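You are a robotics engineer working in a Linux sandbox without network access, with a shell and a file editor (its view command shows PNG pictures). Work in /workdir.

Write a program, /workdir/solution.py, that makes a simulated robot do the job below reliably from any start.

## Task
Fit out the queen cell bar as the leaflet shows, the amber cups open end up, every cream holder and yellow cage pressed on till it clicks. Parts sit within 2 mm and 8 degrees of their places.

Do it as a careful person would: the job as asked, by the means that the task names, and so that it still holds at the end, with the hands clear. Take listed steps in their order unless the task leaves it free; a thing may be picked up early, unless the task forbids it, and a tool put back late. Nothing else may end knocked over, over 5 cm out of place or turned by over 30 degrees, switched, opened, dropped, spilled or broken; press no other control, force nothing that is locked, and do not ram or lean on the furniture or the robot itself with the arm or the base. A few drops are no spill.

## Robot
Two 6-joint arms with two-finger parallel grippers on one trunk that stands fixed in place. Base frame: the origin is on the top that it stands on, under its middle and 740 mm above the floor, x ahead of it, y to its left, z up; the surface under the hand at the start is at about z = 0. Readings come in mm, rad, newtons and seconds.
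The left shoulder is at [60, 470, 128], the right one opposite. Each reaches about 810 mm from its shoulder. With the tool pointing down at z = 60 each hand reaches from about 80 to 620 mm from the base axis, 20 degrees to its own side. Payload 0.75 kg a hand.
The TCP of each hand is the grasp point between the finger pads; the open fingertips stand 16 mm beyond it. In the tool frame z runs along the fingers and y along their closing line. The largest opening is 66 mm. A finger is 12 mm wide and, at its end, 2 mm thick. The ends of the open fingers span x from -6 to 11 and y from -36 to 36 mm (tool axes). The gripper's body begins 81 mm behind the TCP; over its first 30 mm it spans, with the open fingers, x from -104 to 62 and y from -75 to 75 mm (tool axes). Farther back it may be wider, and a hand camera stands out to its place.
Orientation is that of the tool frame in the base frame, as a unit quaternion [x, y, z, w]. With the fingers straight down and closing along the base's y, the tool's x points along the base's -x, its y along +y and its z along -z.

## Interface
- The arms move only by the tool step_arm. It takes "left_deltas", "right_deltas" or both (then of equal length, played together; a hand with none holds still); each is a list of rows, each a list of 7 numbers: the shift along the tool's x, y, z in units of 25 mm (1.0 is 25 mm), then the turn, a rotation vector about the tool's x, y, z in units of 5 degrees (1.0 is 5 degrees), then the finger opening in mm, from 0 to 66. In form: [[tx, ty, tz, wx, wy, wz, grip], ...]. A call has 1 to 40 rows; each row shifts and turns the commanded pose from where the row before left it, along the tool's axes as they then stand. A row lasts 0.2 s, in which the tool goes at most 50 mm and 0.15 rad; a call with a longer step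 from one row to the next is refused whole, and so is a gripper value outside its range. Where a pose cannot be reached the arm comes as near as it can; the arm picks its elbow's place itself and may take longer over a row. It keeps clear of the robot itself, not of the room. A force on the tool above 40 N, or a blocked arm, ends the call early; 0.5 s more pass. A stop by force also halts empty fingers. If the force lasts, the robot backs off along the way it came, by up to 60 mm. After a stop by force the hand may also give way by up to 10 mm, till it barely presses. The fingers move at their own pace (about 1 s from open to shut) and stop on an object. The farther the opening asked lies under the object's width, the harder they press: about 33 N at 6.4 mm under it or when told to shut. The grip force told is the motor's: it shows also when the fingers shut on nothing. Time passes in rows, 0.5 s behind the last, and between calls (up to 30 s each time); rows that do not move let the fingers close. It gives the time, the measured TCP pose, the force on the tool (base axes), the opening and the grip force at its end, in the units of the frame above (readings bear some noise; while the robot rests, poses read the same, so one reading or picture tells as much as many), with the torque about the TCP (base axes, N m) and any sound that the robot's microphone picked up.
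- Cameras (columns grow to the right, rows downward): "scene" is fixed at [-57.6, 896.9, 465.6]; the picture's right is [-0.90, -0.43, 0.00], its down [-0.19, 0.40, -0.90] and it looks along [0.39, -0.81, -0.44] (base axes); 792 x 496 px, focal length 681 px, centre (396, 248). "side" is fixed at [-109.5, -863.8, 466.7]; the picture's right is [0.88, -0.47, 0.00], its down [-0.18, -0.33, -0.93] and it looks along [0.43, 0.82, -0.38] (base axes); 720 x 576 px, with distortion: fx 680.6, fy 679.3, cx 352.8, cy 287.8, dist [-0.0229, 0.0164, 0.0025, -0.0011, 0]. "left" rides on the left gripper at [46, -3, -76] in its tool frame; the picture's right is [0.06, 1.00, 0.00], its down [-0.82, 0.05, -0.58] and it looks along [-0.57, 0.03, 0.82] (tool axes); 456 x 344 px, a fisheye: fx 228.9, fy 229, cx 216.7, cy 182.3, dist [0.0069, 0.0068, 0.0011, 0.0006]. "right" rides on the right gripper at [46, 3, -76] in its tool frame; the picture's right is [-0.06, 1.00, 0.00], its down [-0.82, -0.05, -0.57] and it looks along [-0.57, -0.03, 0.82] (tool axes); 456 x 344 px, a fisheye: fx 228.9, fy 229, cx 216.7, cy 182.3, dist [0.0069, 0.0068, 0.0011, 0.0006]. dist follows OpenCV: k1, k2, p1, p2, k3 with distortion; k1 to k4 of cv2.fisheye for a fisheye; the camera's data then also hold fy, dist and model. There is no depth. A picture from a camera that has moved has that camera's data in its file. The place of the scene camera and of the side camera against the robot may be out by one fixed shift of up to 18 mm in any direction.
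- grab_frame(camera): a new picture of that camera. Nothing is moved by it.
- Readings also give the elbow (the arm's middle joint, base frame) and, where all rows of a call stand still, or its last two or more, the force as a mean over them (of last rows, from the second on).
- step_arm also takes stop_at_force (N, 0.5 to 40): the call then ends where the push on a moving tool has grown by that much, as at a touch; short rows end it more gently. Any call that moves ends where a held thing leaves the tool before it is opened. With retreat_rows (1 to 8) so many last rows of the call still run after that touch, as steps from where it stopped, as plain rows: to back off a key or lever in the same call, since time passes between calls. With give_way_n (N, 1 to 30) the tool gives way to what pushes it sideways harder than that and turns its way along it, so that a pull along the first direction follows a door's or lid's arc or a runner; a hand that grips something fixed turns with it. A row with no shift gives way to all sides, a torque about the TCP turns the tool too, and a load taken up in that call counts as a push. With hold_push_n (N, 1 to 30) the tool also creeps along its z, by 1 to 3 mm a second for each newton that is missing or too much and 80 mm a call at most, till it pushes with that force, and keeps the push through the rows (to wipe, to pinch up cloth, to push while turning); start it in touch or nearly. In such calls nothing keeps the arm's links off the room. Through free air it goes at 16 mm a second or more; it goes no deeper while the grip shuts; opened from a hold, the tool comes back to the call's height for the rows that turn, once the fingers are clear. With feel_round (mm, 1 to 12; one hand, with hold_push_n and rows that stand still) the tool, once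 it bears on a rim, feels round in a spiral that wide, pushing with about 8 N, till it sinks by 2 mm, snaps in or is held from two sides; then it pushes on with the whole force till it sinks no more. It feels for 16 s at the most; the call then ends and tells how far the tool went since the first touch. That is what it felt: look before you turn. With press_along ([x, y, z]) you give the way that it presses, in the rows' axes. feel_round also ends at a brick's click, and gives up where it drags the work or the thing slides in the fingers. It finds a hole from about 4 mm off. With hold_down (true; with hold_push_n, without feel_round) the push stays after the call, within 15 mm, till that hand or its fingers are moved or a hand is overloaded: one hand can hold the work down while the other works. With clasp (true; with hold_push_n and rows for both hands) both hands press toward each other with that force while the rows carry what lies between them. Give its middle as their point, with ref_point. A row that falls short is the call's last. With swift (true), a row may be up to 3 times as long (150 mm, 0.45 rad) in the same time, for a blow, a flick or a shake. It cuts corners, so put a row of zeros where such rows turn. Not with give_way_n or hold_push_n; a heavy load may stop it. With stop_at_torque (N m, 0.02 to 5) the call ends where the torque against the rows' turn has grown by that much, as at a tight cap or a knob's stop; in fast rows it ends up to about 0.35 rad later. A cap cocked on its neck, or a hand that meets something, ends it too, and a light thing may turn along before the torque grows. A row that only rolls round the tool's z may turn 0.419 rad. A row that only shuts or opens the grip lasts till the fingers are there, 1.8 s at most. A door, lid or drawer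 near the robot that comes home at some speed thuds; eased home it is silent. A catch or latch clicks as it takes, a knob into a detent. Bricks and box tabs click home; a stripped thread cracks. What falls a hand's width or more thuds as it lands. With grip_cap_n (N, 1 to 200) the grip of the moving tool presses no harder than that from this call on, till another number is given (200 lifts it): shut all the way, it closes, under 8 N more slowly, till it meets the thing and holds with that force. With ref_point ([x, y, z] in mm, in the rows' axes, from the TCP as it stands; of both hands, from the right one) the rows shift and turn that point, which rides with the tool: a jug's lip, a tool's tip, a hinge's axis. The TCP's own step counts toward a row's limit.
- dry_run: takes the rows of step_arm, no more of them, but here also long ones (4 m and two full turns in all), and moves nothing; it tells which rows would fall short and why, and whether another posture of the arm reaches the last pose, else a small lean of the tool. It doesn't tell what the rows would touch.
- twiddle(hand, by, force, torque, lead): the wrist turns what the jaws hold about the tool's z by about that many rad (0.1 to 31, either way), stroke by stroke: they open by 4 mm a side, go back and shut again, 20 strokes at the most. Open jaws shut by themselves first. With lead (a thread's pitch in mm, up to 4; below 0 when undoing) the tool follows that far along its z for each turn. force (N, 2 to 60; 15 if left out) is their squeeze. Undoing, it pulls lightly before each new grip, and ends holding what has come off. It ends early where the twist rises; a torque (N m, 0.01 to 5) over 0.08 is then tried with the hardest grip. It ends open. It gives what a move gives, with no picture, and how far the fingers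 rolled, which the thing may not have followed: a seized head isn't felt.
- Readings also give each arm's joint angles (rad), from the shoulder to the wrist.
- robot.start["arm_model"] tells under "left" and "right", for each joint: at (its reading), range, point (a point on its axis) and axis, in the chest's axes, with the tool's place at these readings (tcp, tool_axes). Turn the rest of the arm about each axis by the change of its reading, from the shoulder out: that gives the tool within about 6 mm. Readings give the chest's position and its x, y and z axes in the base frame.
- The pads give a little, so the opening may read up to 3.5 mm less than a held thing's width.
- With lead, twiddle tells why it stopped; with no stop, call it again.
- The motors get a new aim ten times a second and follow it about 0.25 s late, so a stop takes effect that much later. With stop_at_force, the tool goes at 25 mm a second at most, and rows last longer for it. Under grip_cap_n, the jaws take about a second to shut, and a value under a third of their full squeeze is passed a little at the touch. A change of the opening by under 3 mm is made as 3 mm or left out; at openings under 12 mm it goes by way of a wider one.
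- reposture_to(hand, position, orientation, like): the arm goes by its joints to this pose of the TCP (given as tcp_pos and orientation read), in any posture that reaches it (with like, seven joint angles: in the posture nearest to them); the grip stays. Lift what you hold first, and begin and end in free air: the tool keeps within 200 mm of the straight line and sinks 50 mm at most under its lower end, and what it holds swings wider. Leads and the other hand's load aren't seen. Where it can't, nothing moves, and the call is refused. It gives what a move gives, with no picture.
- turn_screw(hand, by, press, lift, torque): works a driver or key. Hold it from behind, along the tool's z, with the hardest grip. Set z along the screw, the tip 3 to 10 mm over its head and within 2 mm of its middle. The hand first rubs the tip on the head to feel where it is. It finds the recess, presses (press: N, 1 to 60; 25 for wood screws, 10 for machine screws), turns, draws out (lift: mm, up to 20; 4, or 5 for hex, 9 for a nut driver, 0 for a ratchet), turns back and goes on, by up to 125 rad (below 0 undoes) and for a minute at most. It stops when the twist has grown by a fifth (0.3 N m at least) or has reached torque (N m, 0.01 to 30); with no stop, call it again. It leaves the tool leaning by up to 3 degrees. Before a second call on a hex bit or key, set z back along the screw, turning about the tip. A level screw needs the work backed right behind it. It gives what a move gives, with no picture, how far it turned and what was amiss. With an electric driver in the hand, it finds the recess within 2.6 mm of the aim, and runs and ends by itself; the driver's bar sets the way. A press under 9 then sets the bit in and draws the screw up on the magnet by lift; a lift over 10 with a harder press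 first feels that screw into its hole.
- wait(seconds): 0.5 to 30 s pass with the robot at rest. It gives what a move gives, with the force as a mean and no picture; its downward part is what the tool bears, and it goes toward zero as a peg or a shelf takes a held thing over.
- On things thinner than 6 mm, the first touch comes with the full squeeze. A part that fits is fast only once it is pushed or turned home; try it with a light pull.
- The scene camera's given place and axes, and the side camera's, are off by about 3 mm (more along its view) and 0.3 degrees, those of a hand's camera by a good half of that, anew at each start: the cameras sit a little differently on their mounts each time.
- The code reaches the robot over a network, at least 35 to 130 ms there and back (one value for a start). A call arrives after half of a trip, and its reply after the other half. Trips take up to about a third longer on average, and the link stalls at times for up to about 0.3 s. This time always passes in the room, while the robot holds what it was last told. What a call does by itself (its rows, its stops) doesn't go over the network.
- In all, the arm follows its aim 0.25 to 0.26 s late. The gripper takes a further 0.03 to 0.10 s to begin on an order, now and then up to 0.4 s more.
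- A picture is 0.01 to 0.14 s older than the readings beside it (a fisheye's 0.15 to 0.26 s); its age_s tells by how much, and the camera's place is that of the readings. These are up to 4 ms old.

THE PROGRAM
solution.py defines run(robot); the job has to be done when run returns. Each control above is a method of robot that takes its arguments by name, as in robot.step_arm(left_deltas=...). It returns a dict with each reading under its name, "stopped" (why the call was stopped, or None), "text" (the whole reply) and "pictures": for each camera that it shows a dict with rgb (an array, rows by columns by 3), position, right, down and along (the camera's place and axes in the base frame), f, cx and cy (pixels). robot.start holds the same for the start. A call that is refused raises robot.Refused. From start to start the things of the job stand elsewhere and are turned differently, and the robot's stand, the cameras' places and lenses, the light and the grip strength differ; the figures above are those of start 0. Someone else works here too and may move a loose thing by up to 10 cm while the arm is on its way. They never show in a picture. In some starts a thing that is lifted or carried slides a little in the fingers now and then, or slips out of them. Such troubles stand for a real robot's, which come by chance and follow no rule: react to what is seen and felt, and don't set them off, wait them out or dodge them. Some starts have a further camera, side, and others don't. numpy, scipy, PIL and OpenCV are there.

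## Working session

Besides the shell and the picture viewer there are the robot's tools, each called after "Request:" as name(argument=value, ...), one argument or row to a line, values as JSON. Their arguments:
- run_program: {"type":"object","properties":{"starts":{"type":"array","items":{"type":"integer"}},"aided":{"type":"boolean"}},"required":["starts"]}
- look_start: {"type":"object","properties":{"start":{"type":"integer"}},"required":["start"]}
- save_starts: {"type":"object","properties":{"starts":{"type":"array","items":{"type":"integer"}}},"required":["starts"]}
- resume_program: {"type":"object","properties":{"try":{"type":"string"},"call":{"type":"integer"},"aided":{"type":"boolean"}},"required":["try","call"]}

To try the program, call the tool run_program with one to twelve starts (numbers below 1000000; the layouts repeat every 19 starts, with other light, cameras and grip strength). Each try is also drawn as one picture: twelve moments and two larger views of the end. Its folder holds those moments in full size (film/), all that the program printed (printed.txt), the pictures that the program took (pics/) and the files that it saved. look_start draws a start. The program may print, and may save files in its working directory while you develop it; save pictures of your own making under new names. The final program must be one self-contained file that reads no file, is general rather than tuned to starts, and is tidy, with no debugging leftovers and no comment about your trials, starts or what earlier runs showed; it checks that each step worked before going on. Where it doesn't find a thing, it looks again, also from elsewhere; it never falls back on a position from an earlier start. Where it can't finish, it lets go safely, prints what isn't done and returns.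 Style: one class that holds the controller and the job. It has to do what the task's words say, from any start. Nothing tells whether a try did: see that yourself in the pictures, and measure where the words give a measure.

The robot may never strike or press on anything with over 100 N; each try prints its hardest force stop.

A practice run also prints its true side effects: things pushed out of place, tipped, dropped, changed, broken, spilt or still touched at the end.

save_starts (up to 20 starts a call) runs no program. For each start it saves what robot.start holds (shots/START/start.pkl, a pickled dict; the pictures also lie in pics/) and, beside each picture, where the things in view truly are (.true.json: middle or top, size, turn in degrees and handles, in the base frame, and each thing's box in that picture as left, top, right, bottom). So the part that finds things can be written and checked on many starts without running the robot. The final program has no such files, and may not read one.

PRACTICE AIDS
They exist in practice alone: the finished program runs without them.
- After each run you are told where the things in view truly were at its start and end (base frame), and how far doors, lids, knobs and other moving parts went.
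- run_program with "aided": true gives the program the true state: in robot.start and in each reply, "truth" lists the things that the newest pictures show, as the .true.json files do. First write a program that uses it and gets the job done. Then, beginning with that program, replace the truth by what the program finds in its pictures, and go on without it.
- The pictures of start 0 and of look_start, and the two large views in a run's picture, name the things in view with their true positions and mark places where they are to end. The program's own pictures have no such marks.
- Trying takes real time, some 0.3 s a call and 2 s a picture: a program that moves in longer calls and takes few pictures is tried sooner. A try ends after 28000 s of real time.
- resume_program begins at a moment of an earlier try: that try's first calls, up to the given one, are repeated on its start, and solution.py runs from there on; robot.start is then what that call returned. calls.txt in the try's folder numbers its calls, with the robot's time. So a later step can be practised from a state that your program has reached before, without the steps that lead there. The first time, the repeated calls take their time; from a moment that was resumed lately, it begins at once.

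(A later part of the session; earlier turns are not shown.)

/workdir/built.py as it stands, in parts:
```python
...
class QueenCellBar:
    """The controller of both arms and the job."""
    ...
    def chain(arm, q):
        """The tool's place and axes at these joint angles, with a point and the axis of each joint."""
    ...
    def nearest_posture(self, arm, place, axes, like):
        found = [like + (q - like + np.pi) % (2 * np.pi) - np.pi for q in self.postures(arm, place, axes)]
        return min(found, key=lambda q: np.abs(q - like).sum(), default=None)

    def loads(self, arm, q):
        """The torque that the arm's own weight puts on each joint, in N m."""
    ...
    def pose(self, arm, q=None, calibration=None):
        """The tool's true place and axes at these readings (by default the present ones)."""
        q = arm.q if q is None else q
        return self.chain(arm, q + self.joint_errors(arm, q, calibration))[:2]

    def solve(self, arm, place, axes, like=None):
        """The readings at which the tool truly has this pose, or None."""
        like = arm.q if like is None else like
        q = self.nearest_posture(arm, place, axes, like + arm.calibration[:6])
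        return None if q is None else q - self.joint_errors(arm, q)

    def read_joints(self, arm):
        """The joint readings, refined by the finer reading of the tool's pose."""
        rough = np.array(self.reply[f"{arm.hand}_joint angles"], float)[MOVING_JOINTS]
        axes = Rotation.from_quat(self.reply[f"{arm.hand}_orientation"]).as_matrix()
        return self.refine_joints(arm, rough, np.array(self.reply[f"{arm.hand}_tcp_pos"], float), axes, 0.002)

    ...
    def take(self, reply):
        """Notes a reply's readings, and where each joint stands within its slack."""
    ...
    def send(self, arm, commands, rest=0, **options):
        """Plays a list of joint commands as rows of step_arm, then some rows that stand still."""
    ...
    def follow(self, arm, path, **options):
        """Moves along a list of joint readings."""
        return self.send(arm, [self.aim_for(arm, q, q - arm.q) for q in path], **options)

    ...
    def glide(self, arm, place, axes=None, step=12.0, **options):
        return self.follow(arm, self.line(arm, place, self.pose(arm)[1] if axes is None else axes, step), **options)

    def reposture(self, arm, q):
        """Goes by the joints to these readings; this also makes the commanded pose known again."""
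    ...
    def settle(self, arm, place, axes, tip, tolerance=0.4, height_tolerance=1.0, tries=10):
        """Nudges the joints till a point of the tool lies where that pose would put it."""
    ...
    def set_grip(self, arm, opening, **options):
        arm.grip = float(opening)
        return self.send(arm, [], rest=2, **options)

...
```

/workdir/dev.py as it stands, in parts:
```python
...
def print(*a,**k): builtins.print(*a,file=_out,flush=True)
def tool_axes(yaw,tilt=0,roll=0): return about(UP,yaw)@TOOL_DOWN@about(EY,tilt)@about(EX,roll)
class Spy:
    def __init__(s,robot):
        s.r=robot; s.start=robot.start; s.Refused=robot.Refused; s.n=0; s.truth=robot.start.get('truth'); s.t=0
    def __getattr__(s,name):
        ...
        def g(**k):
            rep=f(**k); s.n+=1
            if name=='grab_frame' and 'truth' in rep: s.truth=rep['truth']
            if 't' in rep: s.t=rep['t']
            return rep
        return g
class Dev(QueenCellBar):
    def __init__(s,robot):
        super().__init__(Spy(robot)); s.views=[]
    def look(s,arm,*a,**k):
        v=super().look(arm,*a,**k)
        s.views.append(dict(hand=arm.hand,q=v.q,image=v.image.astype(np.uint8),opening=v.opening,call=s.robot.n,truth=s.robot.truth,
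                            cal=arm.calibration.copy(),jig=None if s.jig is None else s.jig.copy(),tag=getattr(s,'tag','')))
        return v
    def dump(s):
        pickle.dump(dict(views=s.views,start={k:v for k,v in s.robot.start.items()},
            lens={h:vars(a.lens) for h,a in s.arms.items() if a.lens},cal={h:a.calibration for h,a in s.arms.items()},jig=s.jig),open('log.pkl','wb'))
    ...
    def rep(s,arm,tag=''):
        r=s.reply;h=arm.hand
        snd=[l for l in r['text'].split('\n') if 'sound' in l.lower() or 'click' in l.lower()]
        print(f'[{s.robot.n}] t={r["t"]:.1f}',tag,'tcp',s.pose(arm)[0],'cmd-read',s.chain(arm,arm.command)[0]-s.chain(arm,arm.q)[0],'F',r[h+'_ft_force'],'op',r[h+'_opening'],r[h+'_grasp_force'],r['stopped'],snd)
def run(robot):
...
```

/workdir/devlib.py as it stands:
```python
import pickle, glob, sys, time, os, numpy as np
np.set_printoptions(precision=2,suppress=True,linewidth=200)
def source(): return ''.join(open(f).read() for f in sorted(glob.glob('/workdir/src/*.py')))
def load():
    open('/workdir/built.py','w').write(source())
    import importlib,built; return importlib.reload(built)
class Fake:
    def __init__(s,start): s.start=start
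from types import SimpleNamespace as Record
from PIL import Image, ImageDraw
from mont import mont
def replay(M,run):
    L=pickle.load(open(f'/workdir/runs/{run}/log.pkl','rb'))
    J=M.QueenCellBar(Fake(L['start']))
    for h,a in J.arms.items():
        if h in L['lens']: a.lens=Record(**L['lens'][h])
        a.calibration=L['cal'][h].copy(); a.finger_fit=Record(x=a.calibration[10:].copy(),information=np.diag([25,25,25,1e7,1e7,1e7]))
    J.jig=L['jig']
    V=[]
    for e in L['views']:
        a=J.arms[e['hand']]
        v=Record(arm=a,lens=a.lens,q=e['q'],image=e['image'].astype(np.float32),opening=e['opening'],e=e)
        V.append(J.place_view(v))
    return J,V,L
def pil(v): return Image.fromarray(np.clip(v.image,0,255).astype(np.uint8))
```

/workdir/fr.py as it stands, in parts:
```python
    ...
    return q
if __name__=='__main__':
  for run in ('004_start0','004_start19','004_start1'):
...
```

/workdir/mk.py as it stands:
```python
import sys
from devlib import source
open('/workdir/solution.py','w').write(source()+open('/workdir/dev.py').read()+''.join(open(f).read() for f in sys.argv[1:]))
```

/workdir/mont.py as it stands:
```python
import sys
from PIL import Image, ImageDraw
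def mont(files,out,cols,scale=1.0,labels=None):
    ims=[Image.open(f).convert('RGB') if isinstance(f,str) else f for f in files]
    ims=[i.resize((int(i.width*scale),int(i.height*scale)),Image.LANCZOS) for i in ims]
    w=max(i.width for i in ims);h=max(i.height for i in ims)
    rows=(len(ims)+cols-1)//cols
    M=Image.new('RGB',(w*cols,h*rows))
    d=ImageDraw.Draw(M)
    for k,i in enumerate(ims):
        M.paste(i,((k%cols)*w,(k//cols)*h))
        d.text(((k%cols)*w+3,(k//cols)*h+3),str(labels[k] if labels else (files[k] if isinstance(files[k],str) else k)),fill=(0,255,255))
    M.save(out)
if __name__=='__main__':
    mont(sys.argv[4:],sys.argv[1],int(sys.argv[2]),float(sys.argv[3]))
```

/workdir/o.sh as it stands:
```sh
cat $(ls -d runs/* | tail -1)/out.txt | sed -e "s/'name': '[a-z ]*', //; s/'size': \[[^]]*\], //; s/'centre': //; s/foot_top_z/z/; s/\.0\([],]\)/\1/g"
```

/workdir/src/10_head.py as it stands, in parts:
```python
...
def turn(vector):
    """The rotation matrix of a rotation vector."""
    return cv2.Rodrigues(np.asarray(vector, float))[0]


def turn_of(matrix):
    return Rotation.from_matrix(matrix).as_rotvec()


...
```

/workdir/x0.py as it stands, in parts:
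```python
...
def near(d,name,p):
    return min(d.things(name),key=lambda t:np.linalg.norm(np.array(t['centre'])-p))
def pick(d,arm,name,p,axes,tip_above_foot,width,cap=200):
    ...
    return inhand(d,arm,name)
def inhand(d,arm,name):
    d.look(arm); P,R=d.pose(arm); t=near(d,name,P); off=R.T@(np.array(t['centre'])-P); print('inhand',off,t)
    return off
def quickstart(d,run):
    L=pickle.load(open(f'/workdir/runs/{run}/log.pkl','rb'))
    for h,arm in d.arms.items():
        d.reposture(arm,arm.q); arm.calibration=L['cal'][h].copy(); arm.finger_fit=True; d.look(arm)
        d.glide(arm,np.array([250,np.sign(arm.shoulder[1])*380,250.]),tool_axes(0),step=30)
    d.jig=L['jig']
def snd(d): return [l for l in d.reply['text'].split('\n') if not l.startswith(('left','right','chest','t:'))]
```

```bash
cd /workdir && cat > cal3.py <<'E'
from devlib import *
from scipy.optimize import least_squares
M=load(); D=pickle.load(open('S.pkl','rb'))
def fit(run,h,terms,verbose=True,fixjig=True):
    d=D[run]; J=M.QueenCellBar(Fake(d['start'])); a=J.arms[h]; a.lens=Record(**d['lens'][h])
    S=[s for s in d['S'] if s['hand']==h]
    for s in S:
        s['L']=J.loads(a,s['q']); s['W']=np.linalg.cholesky(np.linalg.inv(np.linalg.inv(s['info']+1e-6*np.eye(6))+np.diag(np.repeat([.3,.001],3)**2))).T
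    spread=dict(off=[.02,.02,.02,.05,.05,.07],cam=[2,2,2,.004,.004,.004],flex=[1e-9,.005,.005,.02,.02,.02],back=[1e-9,1e-9,1e-9,.01,.01,.01],hyst=[.005]*6,z=[5.],scale=[.02],base=[3,3,.005,.005,.005],gain=[.01]*6,sin=[.01]*12)
    keys=['off','cam']+terms; sp=np.concatenate([spread[k] for k in keys]); cuts=np.cumsum([len(spread[k]) for k in keys])[:-1]
    fx,fi=d['ff'][h]; Wf=np.linalg.cholesky(fi).T
    def errs(x):
        P=dict(zip(keys,np.split(x*sp,cuts))); E=[]
        for s in S:
            q=s['q']+P['off']
            if 'flex' in P: q=q+P['flex']*s['L']
            if 'back' in P: q=q+P['back']*np.tanh(s['L']/.05)
            if 'hyst' in P: q=q-P['hyst']*np.sign(s['q']-s['prev'])
            if 'gain' in P: q=q+P['gain']*(s['q']-[1,.4,1.3,0,1.3,.5])
            if 'sin' in P: q=q+P['sin'][:6]*np.sin(s['q'])+P['sin'][6:]*np.cos(s['q'])
            p,R=J.chain(a,q)[:2]; e=p+R@(a.lens.place+P['cam'][:3]); A=R@M.turn(P['cam'][3:])@a.lens.axes
            if 'base' in P:
                T=M.turn(P['base'][2:]); e=a.shoulder+T@(e-a.shoulder)+[*P['base'][:2],0]; A=T@A
            e=e-[*d['jig'][:2],P['z'][0] if 'z' in P else 0]
            eye=(s['eye']-[0,0,33])*(1+(P['scale'][0] if 'scale' in P else 0))+[0,0,33]
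            E.append(np.r_[e-eye,M.turn_of(A@s['axes'].T)])
        return P,np.array(E)
    def res(x):
        P,E=errs(x); r=np.array([s['W']@e for s,e in zip(S,E)]); n=(r**2).sum(1,keepdims=True)
        return np.r_[(r*np.sqrt(20*np.log1p(n/20)/n)).ravel(),x,Wf@(P['cam']-fx)]
    r=least_squares(res,np.zeros(len(sp)),method='lm'); P,E=errs(r.x)
    # error at the jig, as it matters: shift of the socket seen from the camera
    T=np.array([e[:3]+np.cross(e[3:],s['axes']@[0,-.1,1]*110) for s,e in zip(S,E)])
    print(run[4:],h,terms,'cost %.0f'%(2*r.cost),'tip rms',np.sqrt(np.median(T**2,0))*1.48,'rot',np.degrees(np.sqrt(np.median(E[:,3:]**2,0))*1.48))
    if verbose: print('      ',*[f'{k} {np.degrees(v) if k=="off" else v if k in("z",) else v*1e3 if k!="cam" else np.r_[v[:3],np.degrees(v[3:])]}' for k,v in P.items()])
if __name__=='__main__':
  for terms in (['flex'],['flex','z','scale'],['flex','back','hyst'],['flex','sin']):
    for run in D:
        for h in('left','right'): fit(run,h,terms)
E
time python3 cal3.py
```

```text
start0 left ['flex'] cost 301 tip rms [0.99 0.61 0.79] rot [0.19 0.5  0.13]
       off [ 0.03 -0.36 -0.63 -0.17  0.13  6.11] cam [-0.51 -0.89 -0.93 -0.35 -0.19  0.06] flex [ 0.    0.7   3.9   6.42 10.39  0.  ]
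start0 right ['flex'] cost 361 tip rms [1.24 0.6  0.7 ] rot [0.23 0.84 0.16]
       off [-1.31 -1.48 -0.36  4.11  0.95 -0.68] cam [ 0.07  0.47  0.11 -0.01 -0.25 -0.1 ] flex [ 0.    1.37  3.8  15.51  2.27  0.  ]
start19 left ['flex'] cost 183 tip rms [0.53 0.28 0.61] rot [0.12 0.41 0.09]
       off [ 0.04 -0.02 -0.28 -0.03  0.28  6.01] cam [-1.1   0.96  1.2   0.05 -0.19 -0.05] flex [0.   0.2  1.39 5.64 3.16 0.  ]
start19 right ['flex'] cost 325 tip rms [0.81 0.6  0.81] rot [0.29 0.5  0.13]
       off [-1.38 -1.13 -0.61  4.17  0.99 -0.67] cam [ 0.04  0.99 -0.39 -0.21 -0.11 -0.2 ] flex [ 0.    0.96  4.79 12.02 -3.31  0.  ]
start1 left ['flex'] cost 198 tip rms [0.5  0.39 0.71] rot [0.24 0.38 0.1 ]
       off [ 0.08 -0.06 -0.22 -0.2   1.    1.05] cam [ 0.03 -1.12  0.81 -0.17 -0.35  0.03] flex [ 0.   -0.07  2.13  3.26  5.63  0.  ]
start1 right ['flex'] cost 218 tip rms [0.56 0.63 0.5 ] rot [0.2  0.38 0.07]
       off [ 0.26 -0.17 -0.43 -0.71  1.15  2.32] cam [-1.66 -0.05  1.34  0.05 -0.1   0.03] flex [ 0.   -0.38  2.46  3.04 -1.39  0.  ]
start0 left ['flex', 'z', 'scale'] cost 289 tip rms [0.91 0.65 0.54] rot [0.11 0.38 0.16]
       off [ 0.04 -0.59 -0.58 -0.17  0.32  6.06] cam [-0.43 -1.   -1.32 -0.4  -0.21  0.03] flex [ 0.    0.83  3.02  5.16 10.36  0.  ] z [2.6] scale [-0.24]
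start0 right ['flex', 'z', 'scale'] cost 291 tip rms [0.81 0.75 0.64] rot [0.17 0.61 0.11]
       off [-1.31 -2.1  -0.03  4.11  1.5  -0.78] cam [ 0.14  0.77 -0.84  0.13 -0.21 -0.02] flex [ 0.    1.83  0.   12.25  3.    0.  ] z [6.79] scale [-1.18]
start19 left ['flex', 'z', 'scale'] cost 175 tip rms [0.64 0.26 0.45] rot [0.14 0.41 0.06]
       off [ 0.05 -0.23 -0.07 -0.04  0.37  5.97] cam [-1.06  0.87  0.81  0.02 -0.17 -0.08] flex [0.   0.34 0.12 4.34 3.65 0.  ] z [1.66] scale [1.22]
start19 right ['flex', 'z', 'scale'] cost 257 tip rms [0.85 0.6  0.57] rot [0.18 0.4  0.13]
       off [-1.38 -1.58 -0.43  4.17  1.51 -0.73] cam [ 0.13  1.18 -1.36 -0.12 -0.08 -0.16] flex [ 0.    1.31  1.7   7.35 -4.16  0.  ] z [6.08] scale [-2.51]
start1 left ['flex', 'z', 'scale'] cost 184 tip rms [0.65 0.39 0.46] rot [0.22 0.38 0.1 ]
       off [ 0.09 -0.39  0.27 -0.23  1.08  1.03] cam [ 0.07 -1.24  0.3  -0.22 -0.31  0.01] flex [ 0.    0.16 -0.31  1.76  6.57  0.  ] z [1.89] scale [3.25]
start1 right ['flex', 'z', 'scale'] cost 193 tip rms [0.54 0.53 0.35] rot [0.15 0.48 0.07]
       off [ 0.27 -0.59 -0.09 -0.73  1.44  2.24] cam [-1.64  0.14  0.67  0.13 -0.06  0.08] flex [ 0.   -0.05 -0.28  0.51 -1.41  0.  ] z [3.92] scale [0.08]
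start0 left ['flex', 'back', 'hyst'] cost 239 tip rms [0.81 0.59 0.8 ] rot [0.16 0.52 0.13]
       off [ 0.01 -0.25 -0.47 -0.14  0.09  6.09] cam [-0.52 -0.95 -0.81 -0.35 -0.21  0.03] flex [ 0.    0.29  3.26  6.7  19.2   0.  ] back [ 0.   -0.    0.   -0.32 -0.97  0.  ] hyst [-0.56  0.43  1.38  0.13  0.26  1.9 ]
start0 right ['flex', 'back', 'hyst'] cost 342 tip rms [1.14 0.53 0.78] rot [0.25 0.8  0.16]
       off [-1.31 -1.53 -0.3   4.12  0.89 -0.68] cam [ 0.04  0.5   0.19  0.03 -0.24 -0.1 ] flex [ 0.    1.38  3.78  9.38 11.4   0.  ] back [ 0.   -0.    0.    0.89 -0.76  0.  ] hyst [-0.2   0.29  0.68 -0.1  -0.53  0.17]
start19 left ['flex', 'back', 'hyst'] cost 167 tip rms [0.54 0.33 0.72] rot [0.14 0.39 0.06]
       off [ 0.05  0.02 -0.3  -0.03  0.23  6.02] cam [-1.13  0.93  1.2   0.04 -0.16 -0.06] flex [ 0.   -0.02  1.73  0.5   1.41  0.  ] back [ 0.   -0.    0.    0.57  0.07  0.  ] hyst [ 0.11 -0.02  0.55  0.05  0.34  0.99]
start19 right ['flex', 'back', 'hyst'] cost 305 tip rms [0.67 0.65 0.66] rot [0.26 0.5  0.13]
       off [-1.38 -1.27 -0.41  4.17  0.94 -0.69] cam [-0.03  1.01 -0.32 -0.19 -0.08 -0.2 ] flex [0.   1.19 4.06 9.07 2.99 0.  ] back [ 0.    0.    0.    0.82 -0.65  0.  ] hyst [-0.36  0.74  0.92 -0.53  0.12  0.39]
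start1 left ['flex', 'back', 'hyst'] cost 161 tip rms [0.57 0.49 0.52] rot [0.21 0.42 0.07]
       off [ 0.09 -0.02 -0.18 -0.19  0.9   1.05] cam [-0.01 -1.24  0.86 -0.2  -0.33 -0.01] flex [ 0.   -0.33  2.38  3.86  8.03  0.  ] back [ 0.    0.    0.   -0.3  -0.35  0.  ] hyst [0.33 0.33 1.13 0.14 0.47 1.49]
start1 right ['flex', 'back', 'hyst'] cost 212 tip rms [0.51 0.59 0.5 ] rot [0.21 0.38 0.08]
       off [ 0.28 -0.22 -0.36 -0.73  1.11  2.34] cam [-1.69 -0.05  1.35  0.06 -0.09  0.03] flex [ 0.   -0.33  2.24 -2.56  2.76  0.  ] back [ 0.   -0.    0.    0.63 -0.35  0.  ] hyst [ 0.14  0.19  0.36  0.1  -0.2   0.2 ]
start0 left ['flex', 'sin'] cost 253 tip rms [0.94 0.49 0.63] rot [0.19 0.59 0.12]
       off [-0.3  -0.35 -0.03  0.08  0.54  6.04] cam [-0.59 -1.01 -0.88 -0.35 -0.14  0.  ] flex [ 0.   -0.1   2.15  7.05  7.26  0.  ] sin [  5.38  -1.18  -3.51   0.85 -10.17  -3.53   1.38   4.32   5.78  -4.     2.38   2.08]
start0 right ['flex', 'sin'] cost 299 tip rms [0.75 0.55 0.66] rot [0.25 0.74 0.18]
       off [-1.16 -0.94  0.81  3.85  0.89 -0.47] cam [ 0.13  0.57 -0.12 -0.04 -0.25 -0.03] flex [ 0.   -1.91 -4.85  6.41 28.26  0.  ] sin [-0.94  8.23 10.2  -4.03 -1.27 -3.57 -3.33  8.24 10.75  4.1  -5.36 -4.13]
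start19 left ['flex', 'sin'] cost 159 tip rms [0.62 0.32 0.58] rot [0.13 0.37 0.08]
       off [ 0.15 -0.19  0.05 -0.03  0.29  6.12] cam [-1.15  0.88  1.14  0.03 -0.15 -0.09] flex [ 0.   -0.25 -0.38  9.58  8.86  0.  ] sin [-2.42  1.36  1.66  2.54 -2.1  -3.99  0.19  4.76  2.24  0.1  -1.97 -1.08]
start19 right ['flex', 'sin'] cost 275 tip rms [0.68 0.6  0.71] rot [0.28 0.44 0.16]
       off [-1.22 -0.76  0.5   3.7   0.97 -0.78] cam [ 0.07  1.07 -0.58 -0.25 -0.1  -0.14] flex [ 0.   -1.39 -3.76  6.06 19.66  0.  ] sin [-0.86  5.79 10.3  -1.52 -0.61 -0.03 -4.01  6.29  8.01  7.92 -6.04  0.88]
start1 left ['flex', 'sin'] cost 176 tip rms [0.57 0.41 0.49] rot [0.26 0.42 0.11]
       off [ 0.02  0.22  0.32 -0.11  1.03  1.01] cam [-0.   -1.22  0.7  -0.17 -0.31 -0.01] flex [ 0.   -1.29  0.16  5.49  7.26  0.  ] sin [-0.62  1.54 -1.05  1.07 -3.84 -1.91  3.18  1.29  4.76 -1.91  1.22  1.56]
start1 right ['flex', 'sin'] cost 196 tip rms [0.57 0.54 0.44] rot [0.17 0.36 0.07]
       off [ 0.15  0.38 -0.43 -1.02  1.52  2.53] cam [-1.75 -0.1   1.21  0.02 -0.03  0.02] flex [ 0.   -0.62  4.15 -1.66 -0.77  0.  ] sin [ 1.09 -1.21 -3.99 -3.86 -7.23 -3.56  3.23 -9.16 -1.66  4.15 -6.6  -0.86]
real	0m38.044s
user	0m38.081s
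sys	0m0.089s
```

```bash
cd /workdir && cat > cal4.py <<'E'
from devlib import *
M=load();J,V,L=replay(M,'008_start0')
CAL={'left':np.r_[np.radians([0.03,-0.36,-0.63,-0.17,0.13,6.11]),np.array([0.7,3.9,6.42,10.39])*1e-3,-0.51,-0.89,-0.93,np.radians([-0.35,-0.19,0.06])],
'right':np.r_[np.radians([-1.31,-1.48,-0.36,4.11,0.95,-0.68]),np.array([1.37,3.8,15.51,2.27])*1e-3,0.07,0.47,0.11,np.radians([-0.01,-0.25,-0.1])]}
pickle.dump(dict(cal=CAL,jig=np.array([300,0,0.])),open('cal0.pkl','wb'))
for h,a in J.arms.items(): a.calibration=CAL[h]
for i,v in enumerate(V):
    if v.opening<25:
        P,R=J.pose(v.arm,v.q); t=min([t for t in v.e['truth'] if 'holder' in t['name']],key=lambda t:np.linalg.norm(np.array(t['centre'])-P))
        if t['centre'][2]>50 or t['centre'][2]<20: print(i,v.arm.hand,P,R.T@(t['centre']-P),t['tilt'],np.degrees(M.turn_of(R@M.TOOL_DOWN)))
mont([pil(V[i]) for i in (2,3,4,6,7,9,30,31,100%len(V),len(V)-2,len(V)-1)],'v/a.png',4,.9)
E
python3 cal4.py
```

```text
5 left [326.54 221.81  25.06] [ 3.16  1.25 12.05] 0 [ -0.16  -0.15 -19.39]
6 left [325.99 221.64 103.46] [ 2.37  0.68 11.44] 0 [ -0.36  -0.11 -19.66]
7 left [299.57  71.25  73.31] [ 2.94  0.83 11.33] 0 [ -0.21   0.41 -19.79]
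8 left [302.48  73.74  67.55] [ 2.67  0.36 11.57] 0 [ -0.01   0.46 -20.02]
9 left [302.6   73.56  66.07] [ 2.83  0.47 11.1 ] 0 [  0.06   0.54 -20.  ]
30 left [280.37 459.07  20.05] [ 5.74  0.06 12.03] 0 [ -0.31  -0.1  -19.78]
31 left [278.82 459.36  99.27] [ 5.11 -0.03 11.26] 0 [ -0.21  -0.09 -19.61]
32 left [300.12  21.96  68.99] [ 4.48  0.54 11.03] 1 [  0.11   0.48 -19.56]
33 left [304.86  21.69  67.91] [ 5.32  0.26 10.93] 2 [  1.47  -0.1  -19.69]
34 left [306.23  23.07  64.95] [ 4.48  0.37 12.01] 1 [  0.15   0.76 -19.97]
56 left [366.41 490.2   21.23] [ 7.95  0.16 13.22] 0 [ -0.06  -0.1  -19.66]
57 left [363.71 489.57 100.27] [ 7.18  0.09 13.25] 0 [ -0.27  -0.14 -19.67]
58 left [299.83 -28.52  77.65] [ 7.31  0.15 12.63] 0 [ -0.45  -0.05 -19.81]
59 left [307.37 -27.68  70.1 ] [ 8.24  0.9  13.07] 1 [  0.11  -0.27 -20.02]
60 left [307.08 -27.66  64.73] [ 7.83  0.9  12.78] 1 [  0.72   0.21 -19.79]
66 right [415.43 -71.27  19.25] [-1.22 -1.2  11.25] 0 [-0.1  -0.03 20.15]
67 right [411.67 -63.71  79.6 ] [-1.04 -1.7  11.58] 1 [-0.15  1.28 21.01]
68 right [300.71 -75.03  75.53] [-2.62  0.2  10.5 ] 1 [-0.19  0.63 19.98]
69 right [300.54 -76.49  66.17] [-2.51 -0.4  11.17] 0 [ 0.09  0.18 19.88]
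70 right [300.32 -75.12  63.48] [-1.88 -0.38 11.44] 1 [-0.68  1.23 20.26]
```

View /workdir/v/a.png

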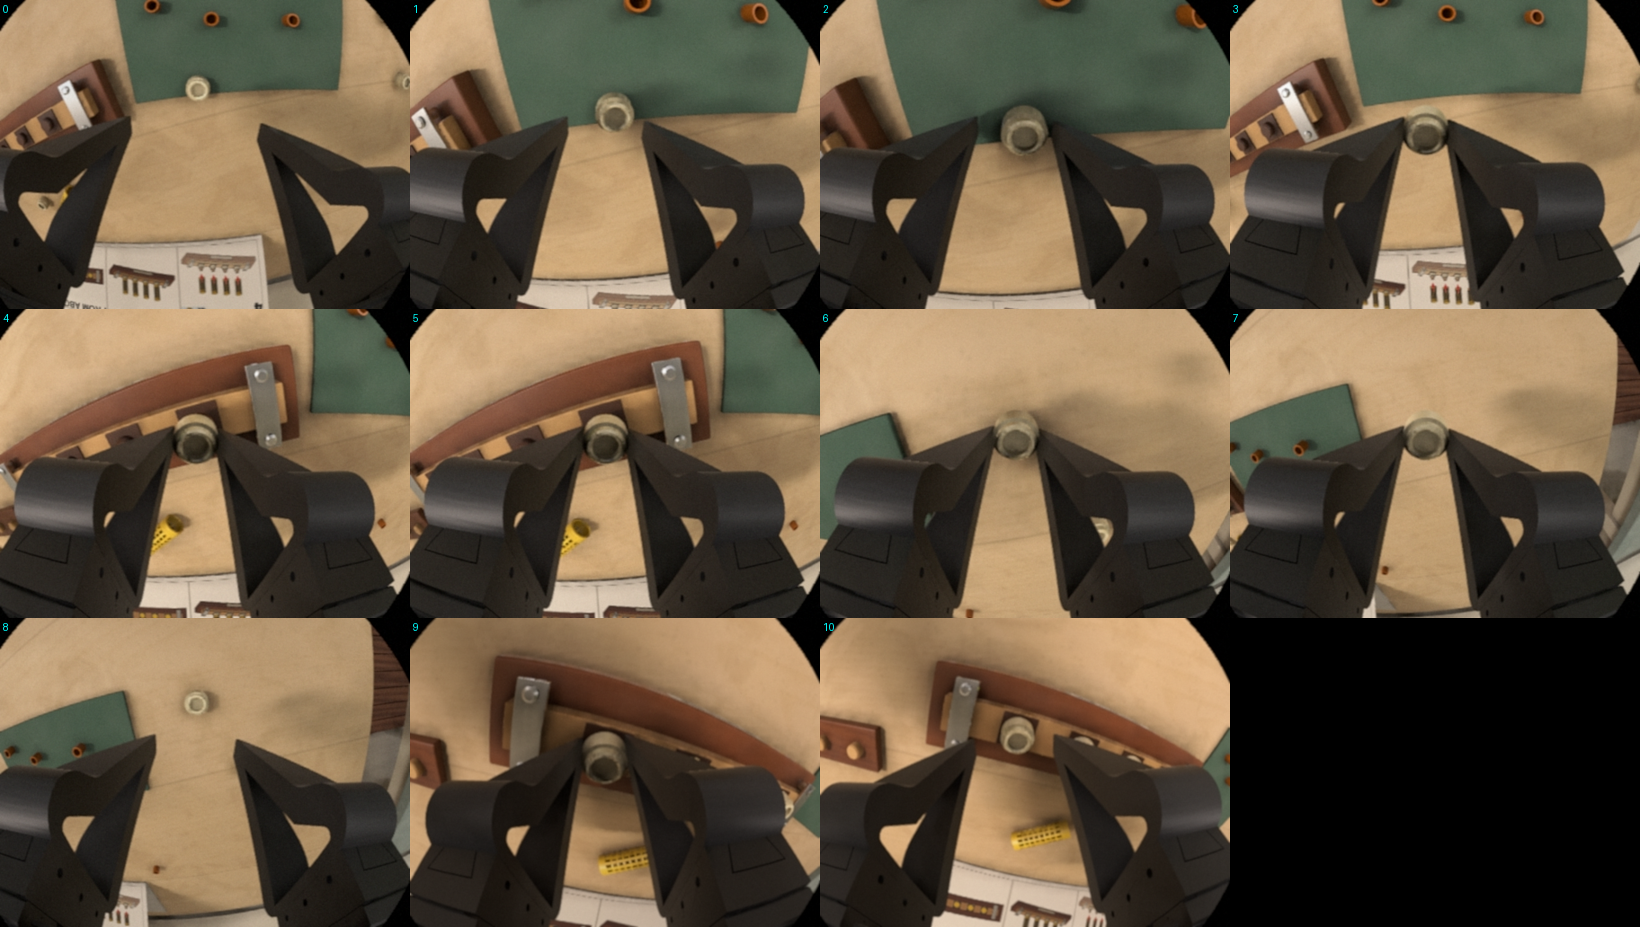

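```bash
cd /workdir && cat > wr.py <<'E'
from devlib import *
M=load()
L=pickle.load(open('runs/005_start1/log.pkl','rb'))
J=M.QueenCellBar(Fake(L[0]))
for h,a in J.arms.items():
    X=[];Y=[];G=[]
    for e in L[3:]:
        if e['tag']=='pic' or e['tag']=='start': continue
        J.reply=e;q=J.read_joints(a);c=J.nearest_posture(a,*e['cmd'][h],q)
        if np.abs(c-q).max()>.08: continue
        p,R,P,A=J.chain(a,q)
        F=np.array(e.get(h+'_mean force',e[h+'_ft_force']))
        tau=np.cross(A,p-P)@F/1000+A@np.array(e[h+'_moment'])
        X.append(tau);Y.append((c-q)*1e3);G.append(J.loads(a,q))
    X,Y,G=map(np.array,(X,Y,G));print(h,len(X))
    for j in range(6):
        B=np.c_[X[:,j],G[:,j],np.ones(len(X))];w=np.linalg.lstsq(B,Y[:,j],rcond=None)[0];r=Y[:,j]-B@w
        print(j,w,'res',r.std().round(2),'sd',Y[:,j].std().round(2),'tau sd',X[:,j].std().round(2),'load',G[:,j].mean().round(2),G[:,j].std().round(2))
E
python3 wr.py; cat e3.py
```

```text
left 164
0 [-10.67   0.    -0.67] res 3.31 sd 3.91 tau sd 0.2 load 0.0 0.0
1 [-2.85 -2.58 -2.46] res 6.22 sd 8.43 tau sd 0.54 load 3.98 2.12
2 [-3.34 -1.85 -3.27] res 3.26 sd 5.12 tau sd 1.19 load 3.26 0.17
3 [ -1.64 -14.2    0.01] res 2.46 sd 2.82 tau sd 0.15 load -0.05 0.09
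4 [-0.5  -9.94 -0.4 ] res 2.54 sd 2.61 tau sd 0.78 load -0.04 0.05
5 [-59.36   0.     0.68] res 2.81 sd 4.29 tau sd 0.05 load 0.0 0.0
right 164
0 [-11.15   0.     2.02] res 3.55 sd 4.15 tau sd 0.19 load 0.0 0.0
1 [-6.21 -1.38 -7.89] res 5.54 sd 7.18 tau sd 0.45 load 4.19 2.1
2 [-2.85 -0.43 -7.02] res 4.2 sd 5.01 tau sd 0.96 load 3.22 0.24
3 [ -0.07 -54.31  -2.52] res 2.49 sd 2.86 tau sd 0.12 load -0.02 0.03
4 [-0.91 -9.08 -0.37] res 2.92 sd 3.13 tau sd 0.64 load -0.08 0.11
5 [-64.02   0.     4.37] res 3.76 sd 4.71 tau sd 0.04 load -0.0 0.0
def run(robot):
    b=B(robot)
    rng=np.random.default_rng(1)
    try:
        for h,sg in (('left',1),('right',-1)):
            o='right' if h=='left' else 'left'
            repo(b,o,[300,-sg*420,250],DOWN)
            for k,(p,R) in enumerate((([300,sg*20,130],DOWN),([250,sg*250,120],rz(30)@DOWN@ry(20)))):
                repo(b,h,p,R)
                if k==0: print(b.last['text'])
                q0=ik(h,np.array(p,float),R,qm(b,h));qc=q0.copy()
                for i in range(40):
                    amp=[.04,.02,.01,.005][i%4]
                    qn=(q0+rng.uniform(-1,1,6)*amp) if i%4==0 else qc+rng.uniform(-1,1,6)*amp
                    qa=qm(b,h)
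                    b.move(h,*fk0(h,qn)[:2],step=[10,3][i//20],still=2*(i%2),tag='j')
                    print('  dq',(qn-qc)*1e3,'moved',(qm(b,h)-qa)*1e3,'e',(qn-qm(b,h))*1e3);qc=qn
    finally: b.save()
```

```bash
cd /workdir && python3 - <<'E'
s=open('dev.py').read()
s=s.replace("s.r=robot; s.start=robot.start;","s.r=robot; s.start=robot.start; s.heard=[]\n        if 'arm_model' not in s.start: s.start={**pickle.load(open('/workdir/shots/0/start.pkl','rb')),**s.start}\n        pass;")
s=s.replace("            if 't' in rep: s.t=rep['t']\n","            if 't' in rep: s.t=rep['t']\n            for l in rep['text'].split('\\n'):\n                if not l.startswith(('left','right','chest','t:','taken','picture','truth')) and name!='grab_frame': print('      >>',s.n,l)\n")
s=s.replace("r['stopped'],snd)","r['stopped'] or '')")
open('dev.py','w').write(s)
s=open('x0.py').read()
s=s.replace("L=pickle.load(open(f'/workdir/runs/{run}/log.pkl','rb'))","L=pickle.load(open(f'/workdir/{run}','rb'))")
s=s.replace("        d.glide(arm,np.array([250,np.sign(arm.shoulder[1])*380,250.]),tool_axes(0),step=30)\n    d.jig","        d.glide(arm,np.r_[d.pose(arm)[0][:2],200],step=30); park(d,arm)\n    d.jig")
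s+='''
def park(d,arm): d.glide(arm,np.array([250,np.sign(arm.shoulder[1])*380,250.]),tool_axes(0),step=30)
def hover(d,arm,name,S,axes,off):
    place=S-axes@off
    d.glide(arm,place+[0,0,60],axes,step=20)
    d.glide(arm,place+[0,0,10],axes,step=6); offs=[inhand(d,arm,name,0)]
    for k in range(2):
        place=S+[0,0,6-3*k]-axes@np.mean(offs,0); d.settle(arm,place,axes,off,0.6); offs.append(inhand(d,arm,name,0))
    off=np.mean(offs,0); place=S-axes@off;print('off',off,'settle', d.settle(arm,place,axes,off,0.5)); d.rep(arm,'hover')
    return place
def cmd_shift(d,arm,v,n=1,**k):
    P,R=d.chain(arm,arm.command)[:2]
    return d.send(arm,[d.nearest_posture(arm,P+np.array(v)*(i+1)/n,R,arm.command) for i in range(n)],**k)
def leave(d,arm,opening,n=5):
    d.set_grip(arm,opening); d.rep(arm,'open'); R=d.pose(arm)[1]
    d.take(d.robot.step_arm(**{arm.hand+'_deltas':[[*(R.T@[0,0,.4]),0,0,0,opening]]*n})); d.reposture(arm,arm.q); d.look(arm)
'''
s=s.replace("def inhand(d,arm,name):","def inhand(d,arm,name,show=1):").replace("; print('inhand',off,t)","\n    if show: print('inhand',off,t)")
open('x0.py','w').write(s)
E
cat > x1.py <<'E'
def experiment(d):
    quickstart(d,'cal0.pkl')
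    arm=d.arms['left']; axes=tool_axes(-20)
    for p,sy,err,mode,cap in [([280,326,12],75,0,'step',12),([267,255,12],25,1.5,'step',200),([240,212,12],-25,2.5,'feel',12),([529,314,7],-75,1,'drop',6)]:
        off=pick(d,arm,'amber',p,axes,7,12,cap)
        S=np.array([300+err,sy,49.5+6.5+1.5]); print('=======',S,mode)
        place=hover(d,arm,'amber',S,axes,off)
        if mode=='step':
            for k in range(8):
                if k==0: d.follow(arm,[d.solve(arm,place-[0,0,1.5*(k+1)],axes)],rest=2)
                else: cmd_shift(d,arm,[0,0,-2],rest=2)
                d.rep(arm,'down'); d.look(arm); print('   ',near(d,'amber',S))
                if d.reply[arm.hand+'_ft_force'][2]>12: break
            arm.bias[:]=0; d.follow(arm,[arm.q]); d.rep(arm,'relax')
        elif mode=='feel':
            d.send(arm,[],rest=10,hold_push_n=8,feel_round=4); d.rep(arm,'push')
        d.look(arm); print('   ',near(d,'amber',S))
        leave(d,arm,28); print(near(d,'amber',S),near(d,'holder',S))
E
python3 mk.py x0.py x1.py
```

```text
(no output)
```

Request:
resume_program(
  try="008_start0",
  call=334,
  aided=true,
)

```text
start 0: the program ran to its end; ended at 479 s after 229 calls; force stops 0; side effects: cell cup is still touched; picture: runs/009_start0/film.png
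truly, at the start (base frame, mm): amber cell cup middle [529.0, 314.0, 7.0], turned -157.0 degrees; amber cell cup middle [280.0, 326.0, 12.0], turned -144.0 degrees; amber cell cup middle [267.0, 255.0, 12.0], turned -161.0 degrees; amber cell cup middle [240.0, 212.0, 12.0], turned -100.0 degrees; cream cup holder middle [359.0, 495.0, 8.0], turned -147.0 degrees; yellow roller cage middle [276.0, -359.0, 12.0], turned 105.0 degrees; cream cup holder middle [275.0, 463.0, 8.0], turned -74.0 degrees; yellow roller cage middle [422.0, -8.0, 12.0], turned -56.0 degrees; cream cup holder middle [325.0, 227.0, 13.0], turned 38.0 degrees; yellow roller cage middle [443.0, -408.0, 12.0], turned 53.0 degrees; cream cup holder middle [414.0, -68.0, 8.0], turned 120.0 degrees; yellow roller cage middle [374.0, -464.0, 12.0], turned -100.0 degrees; green parts board middle [283.0, 281.0, 3.0], turned -100.0 degrees; leaflet middle [641.0, 43.0, 133.0], turned -99.0 degrees; peg board middle [360.0, -300.0, 11.0], turned -90.0 degrees
truly, at the end (base frame, mm): amber cell cup middle [530.0, 313.0, 87.0], turned -157.0 degrees; amber cell cup middle [300.0, 75.0, 52.0], turned -143.0 degrees; amber cell cup middle [300.0, 25.0, 52.0], turned -166.0 degrees; amber cell cup middle [300.0, -25.0, 52.0], turned -92.0 degrees; cream cup holder middle [300.0, -25.0, 42.0], turned -149.0 degrees; yellow roller cage middle [276.0, -359.0, 12.0], turned 105.0 degrees; cream cup holder middle [300.0, 25.0, 42.0], turned -73.0 degrees; yellow roller cage middle [422.0, -8.0, 12.0], turned -56.0 degrees; cream cup holder middle [300.0, 75.0, 42.0], turned 38.0 degrees; yellow roller cage middle [443.0, -408.0, 12.0], turned 53.0 degrees; cream cup holder middle [300.0, -75.0, 42.0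], turned 122.0 degrees; yellow roller cage middle [374.0, -464.0, 12.0], turned -100.0 degrees; green parts board middle [283.0, 281.0, 3.0], turned -100.0 degrees; peg board middle [360.0, -300.0, 11.0], turned -90.0 degrees; leaflet middle [641.0, 43.0, 133.0], turned -99.0 degrees
```

```bash
cd /workdir && sh o.sh
```

```text
settle [-0.14 -0.32  0.08]
[25] t=303.9 gripped tcp [282.97 325.    28.73] cmd-read [ 5.53 -3.16  4.54] F [-2.7, 0.8, -0.2] op 11.2 13.6 
{[280, 326, 12], 'yaw': -143, 'tilt': 0, 'z': [5, 18]}
[28] t=307.1 lifted tcp [282.46 325.52 107.86] cmd-read [ 5.68 -2.49  9.89] F [-0.9, -1.1, -2.7] op 11.2 13.8 
inhand [ 1.61 -0.   16.15] {[281, 326, 92], 'yaw': -143, 'tilt': 0, 'z': [85, 98]}
======= [300.   75.   57.5] step
off [ 1.69 -0.39 16.4 ] settle [ 0.2  -0.88 -0.63]
[58] t=331.2 hover tcp [301.46  75.53  74.53] cmd-read [ 1.84 -3.51 15.03] F [0.9, -0.4, -2.3] op 11.2 13.6 
[59] t=332.4 down tcp [300.96  74.44  72.04] cmd-read [3.13 0.65 3.83] F [-0.8, 0.2, 1.6] op 11.2 13.3 
    {[299, 75, 55], 'yaw': -143, 'tilt': 0, 'z': [49, 62]}
[62] t=334.4 down tcp [301.16  74.34  70.63] cmd-read [2.93 0.75 3.23] F [-0.7, 0.2, 3.6] op 11.2 13.6 
    {[299, 75, 54], 'yaw': -143, 'tilt': 0, 'z': [48, 61]}
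[65] t=336.3 down tcp [301.56  74.24  68.64] cmd-read [2.54 0.84 3.23] F [0.2, -1.5, 3.3] op 11.2 13.3 
    {[300, 75, 52], 'yaw': -143, 'tilt': 0, 'z': [46, 59]}
[68] t=338.3 down tcp [301.57  74.33  67.75] cmd-read [2.53 0.75 2.13] F [-0.7, -1.1, 7.6] op 11.2 13.9 
    {[300, 75, 51], 'yaw': -143, 'tilt': 0, 'z': [45, 58]}
[71] t=340.3 down tcp [301.67  74.13  67.64] cmd-read [2.42 0.95 0.23] F [-0.6, -0.6, 11.1] op 11.2 13.8 
    {[300, 75, 51], 'yaw': -143, 'tilt': 0, 'z': [45, 58]}
[74] t=342.3 down tcp [301.86  73.84  67.34] cmd-read [ 2.23  1.25 -1.47] F [0.5, 0, 10.7] op 11.2 13.4 
    {[300, 75, 51], 'yaw': -143, 'tilt': 0, 'z': [45, 58]}
[77] t=344.3 down tcp [302.06  73.93  66.75] cmd-read [ 2.03  1.16 -2.88] F [-1.6, 1.4, 11.7] op 11.2 14.0 
    {[300, 75, 51], 'yaw': -143, 'tilt': 0, 'z': [45, 58]}
[80] t=346.3 down tcp [302.26  73.93  66.25] cmd-read [ 1.83  1.16 -4.38] F [-0.9, 2, 15.4] op 11.2 13.4 
    {[300, 75, 51], 'yaw': -143, 'tilt': 0, 'z': [45, 58]}
[83] t=348.1 relax tcp [302.16  74.13  66.35] cmd-read [ 1.85 -1.01  5.75] F [-0.5, 0.4, 4] op 11.2 13.5 
    {[300, 75, 51], 'yaw': -143, 'tilt': 1, 'z': [45, 58]}
[86] t=350.1 open tcp [301.86  73.04  66.34] cmd-read [2.15 0.09 5.76] F [1.6, -2.9, 1.4] op 28.2 0.1 
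{[300, 75, 52], 'yaw': -143, 'tilt': 1, 'z': [45, 58]} {'name': 'cream cup holder', 'centre': [300, 75, 42], 'size': [22, 22, 16], 'yaw': 38, 'tilt': 1, 'foot_top_z': [34, 50]}
settle [-0.04  0.48 -0.28]
[107] t=367.1 gripped tcp [269.51 254.1   29.29] cmd-read [ 1.86 -2.42  6.24] F [3.4, -1.7, 0.2] op 10.6 32.8 
{[267, 256, 12], 'yaw': -161, 'tilt': 0, 'z': [5, 18]}
[110] t=370.1 lifted tcp [267.99 255.97 107.66] cmd-read [ 3.87 -4.92 10.77] F [0.2, 0.7, -4.1] op 10.6 33.0 
inhand [ 1.91 -0.56 17.16] {[266, 256, 91], 'yaw': -161, 'tilt': 0, 'z': [84, 97]}
======= [301.5  25.   57.5] step
off [ 2.18 -0.09 16.94] settle [ 0.82 -0.59  0.44]
[140] t=394.4 hover tcp [302.76  24.72  73.99] cmd-read [ 1.23 -3.26 17.67] F [2.3, -3.8, -0.6] op 10.6 32.4 
[141] t=395.5 down tcp [303.45  24.14  73.09] cmd-read [ 3.08 -1.59 17.48] F [4.8, -9.1, -0.3] op 10.6 33.3 
    {[302, 25, 56], 'yaw': -161, 'tilt': 0, 'z': [50, 63]}
[144] t=397.5 down tcp [303.54  23.86  72.37] cmd-read [ 3.   -1.3  16.19] F [4.2, -8.9, 0.4] op 10.6 32.9 
    {[302, 24, 55], 'yaw': -161, 'tilt': 0, 'z': [49, 62]}
[147] t=399.7 down tcp [303.53  23.87  72.28] cmd-read [ 3.   -1.31 14.28] F [3.8, -8.5, 1.6] op 10.6 33.1 
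    {[302, 24, 55], 'yaw': -161, 'tilt': 0, 'z': [49, 62]}
[150] t=401.7 down tcp [303.43  23.77  72.19] cmd-read [ 3.1  -1.2  12.38] F [3.4, -8, 3.2] op 10.6 32.4 
    {[301, 24, 55], 'yaw': -161, 'tilt': 1, 'z': [49, 62]}
[153] t=403.7 down tcp [303.24  23.66  72.08] cmd-read [ 3.29 -1.09 10.48] F [1.8, -7, 4.9] op 10.6 33.1 
    {[301, 24, 55], 'yaw': -161, 'tilt': 1, 'z': [49, 62]}
[156] t=405.7 down tcp [303.13  23.77  71.69] cmd-read [ 3.39 -1.2   8.88] F [1.9, -6.9, 4.8] op 10.6 33.2 
    {[301, 24, 55], 'yaw': -161, 'tilt': 1, 'z': [48, 61]}
[159] t=407.6 down tcp [302.93  23.78  71.48] cmd-read [ 3.59 -1.2   7.08] F [1.7, -3.9, 6.1] op 10.6 33.1 
    {[301, 24, 55], 'yaw': -161, 'tilt': 1, 'z': [48, 61]}
[162] t=409.6 down tcp [302.92  23.79  71.39] cmd-read [ 3.6  -1.21  5.18] F [1.9, -3.1, 7.9] op 10.6 33.3 
    {[301, 24, 54], 'yaw': -161, 'tilt': 1, 'z': [48, 61]}
[165] t=411.2 relax tcp [302.72  23.89  71.19] cmd-read [ 2.82 -0.67  8.68] F [2, -6.2, 4.4] op 10.6 32.9 
    {[301, 24, 54], 'yaw': -161, 'tilt': 1, 'z': [48, 61]}
[168] t=413.2 open tcp [302.43  24.56  71.1 ] cmd-read [ 3.11 -1.35  8.77] F [0, -1.1, -0.6] op 27.5 0.1 
{[300, 25, 52], 'yaw': -166, 'tilt': 0, 'z': [45, 58]} {'name': 'cream cup holder', 'centre': [300, 25, 42], 'size': [22, 22, 16], 'yaw': -73, 'tilt': 0, 'foot_top_z': [34, 50]}
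settle [-0.07 -0.44  0.52]
[186] t=429.1 gripped tcp [244.17 210.48  29.95] cmd-read [ 3.67 -4.38  5.28] F [-1.1, 2.2, 0.5] op 11.0 12.9 
{[241, 212, 12], 'yaw': -99, 'tilt': 0, 'z': [5, 18]}
[189] t=432.1 lifted tcp [241.49 210.91 108.73] cmd-read [ 2.7  -5.92 11.41] F [0.1, 0.3, -3.8] op 11.0 13.5 
inhand [ 3.42 -0.98 18.03] {[238, 211, 91], 'yaw': -99, 'tilt': 1, 'z': [84, 98]}
======= [302.5 -25.   57.5] feel
off [ 3.02 -0.05 17.45] settle [ 0.14 -0.03  0.06]
[202] t=443.6 hover tcp [305.26 -25.82  74.9 ] cmd-read [ 2.18 -0.74 15.75] F [4.5, -9.8, 1] op 11.0 13.1 
      >> 203 the left tool went since the first touch: [-3.7, 1.7, -6.6]
      >> 203 stopped in row 10 (left hand): it sank and bears again, or is held from two sides; the commanded pose is now the measured one
[203] t=455.4 push tcp [301.83 -24.36  66.22] cmd-read [ 5.58 -2.13 24.45] F [-2.4, 5.7, -1.4] op 11.0 13.3 stopped in row 10 (left hand): it sank and bears again, or is held from two sides; the commanded pose is now the measured one
    {[299, -24, 53], 'yaw': -92, 'tilt': 15, 'z': [45, 61]}
[206] t=457.4 open tcp [302.32 -25.73  66.3 ] cmd-read [ 5.08 -0.74 24.36] F [-0.6, -0.8, -0.3] op 27.9 0.1 
{[300, -25, 52], 'yaw': -92, 'tilt': 0, 'z': [45, 58]} {'name': 'cream cup holder', 'centre': [300, -25, 42], 'size': [22, 22, 16], 'yaw': -149, 'tilt': 0, 'foot_top_z': [34, 50]}
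settle [ 0.68 -0.12  0.86]
[224] t=475.2 gripped tcp [529.84 313.79  22.34] cmd-read [3.55 1.04 5.8 ] F [-2.8, 1.1, 3] op 11.2 7.4 
{[529, 314, 7], 'yaw': -157, 'tilt': 0, 'z': [0, 13]}
[227] t=478.4 lifted tcp [530.83 313.1  102.21] cmd-read [ 5.23  0.31 22.25] F [0.2, -0.5, -4.4] op 11.2 7.0 
inhand [ 0.78 -0.34 15.51] {[530, 313, 87], 'yaw': -157, 'tilt': 1, 'z': [80, 93]}
======= [301.  -75.   57.5] drop
Traceback (most recent call last):
  File "solution.py", line 593, in run
    try: experiment(d)
         ~~~~~~~~~~^^^
  File "solution.py", line 678, in experiment
    place=hover(d,arm,'amber',S,axes,off)
  File "solution.py", line 660, in hover
    d.glide(arm,place+[0,0,60],axes,step=20)
    ~~~~~~~^^^^^^^^^^^^^^^^^^^^^^^^^^^^^^^^^
  File "solution.py", line 269, in glide
    return self.follow(arm, self.line(arm, place, self.pose(arm)[1] if axes is None else axes, step), **options)
                            ~~~~~~~~~^^^^^^^^^^^^^^^^^^^^^^^^^^^^^^^^^^^^^^^^^^^^^^^^^^^^^^^^^^^^^^^
  File "solution.py", line 264, in line
    raise Setback("a place is out of reach")
<run_path>.Setback: a place is out of reach
```

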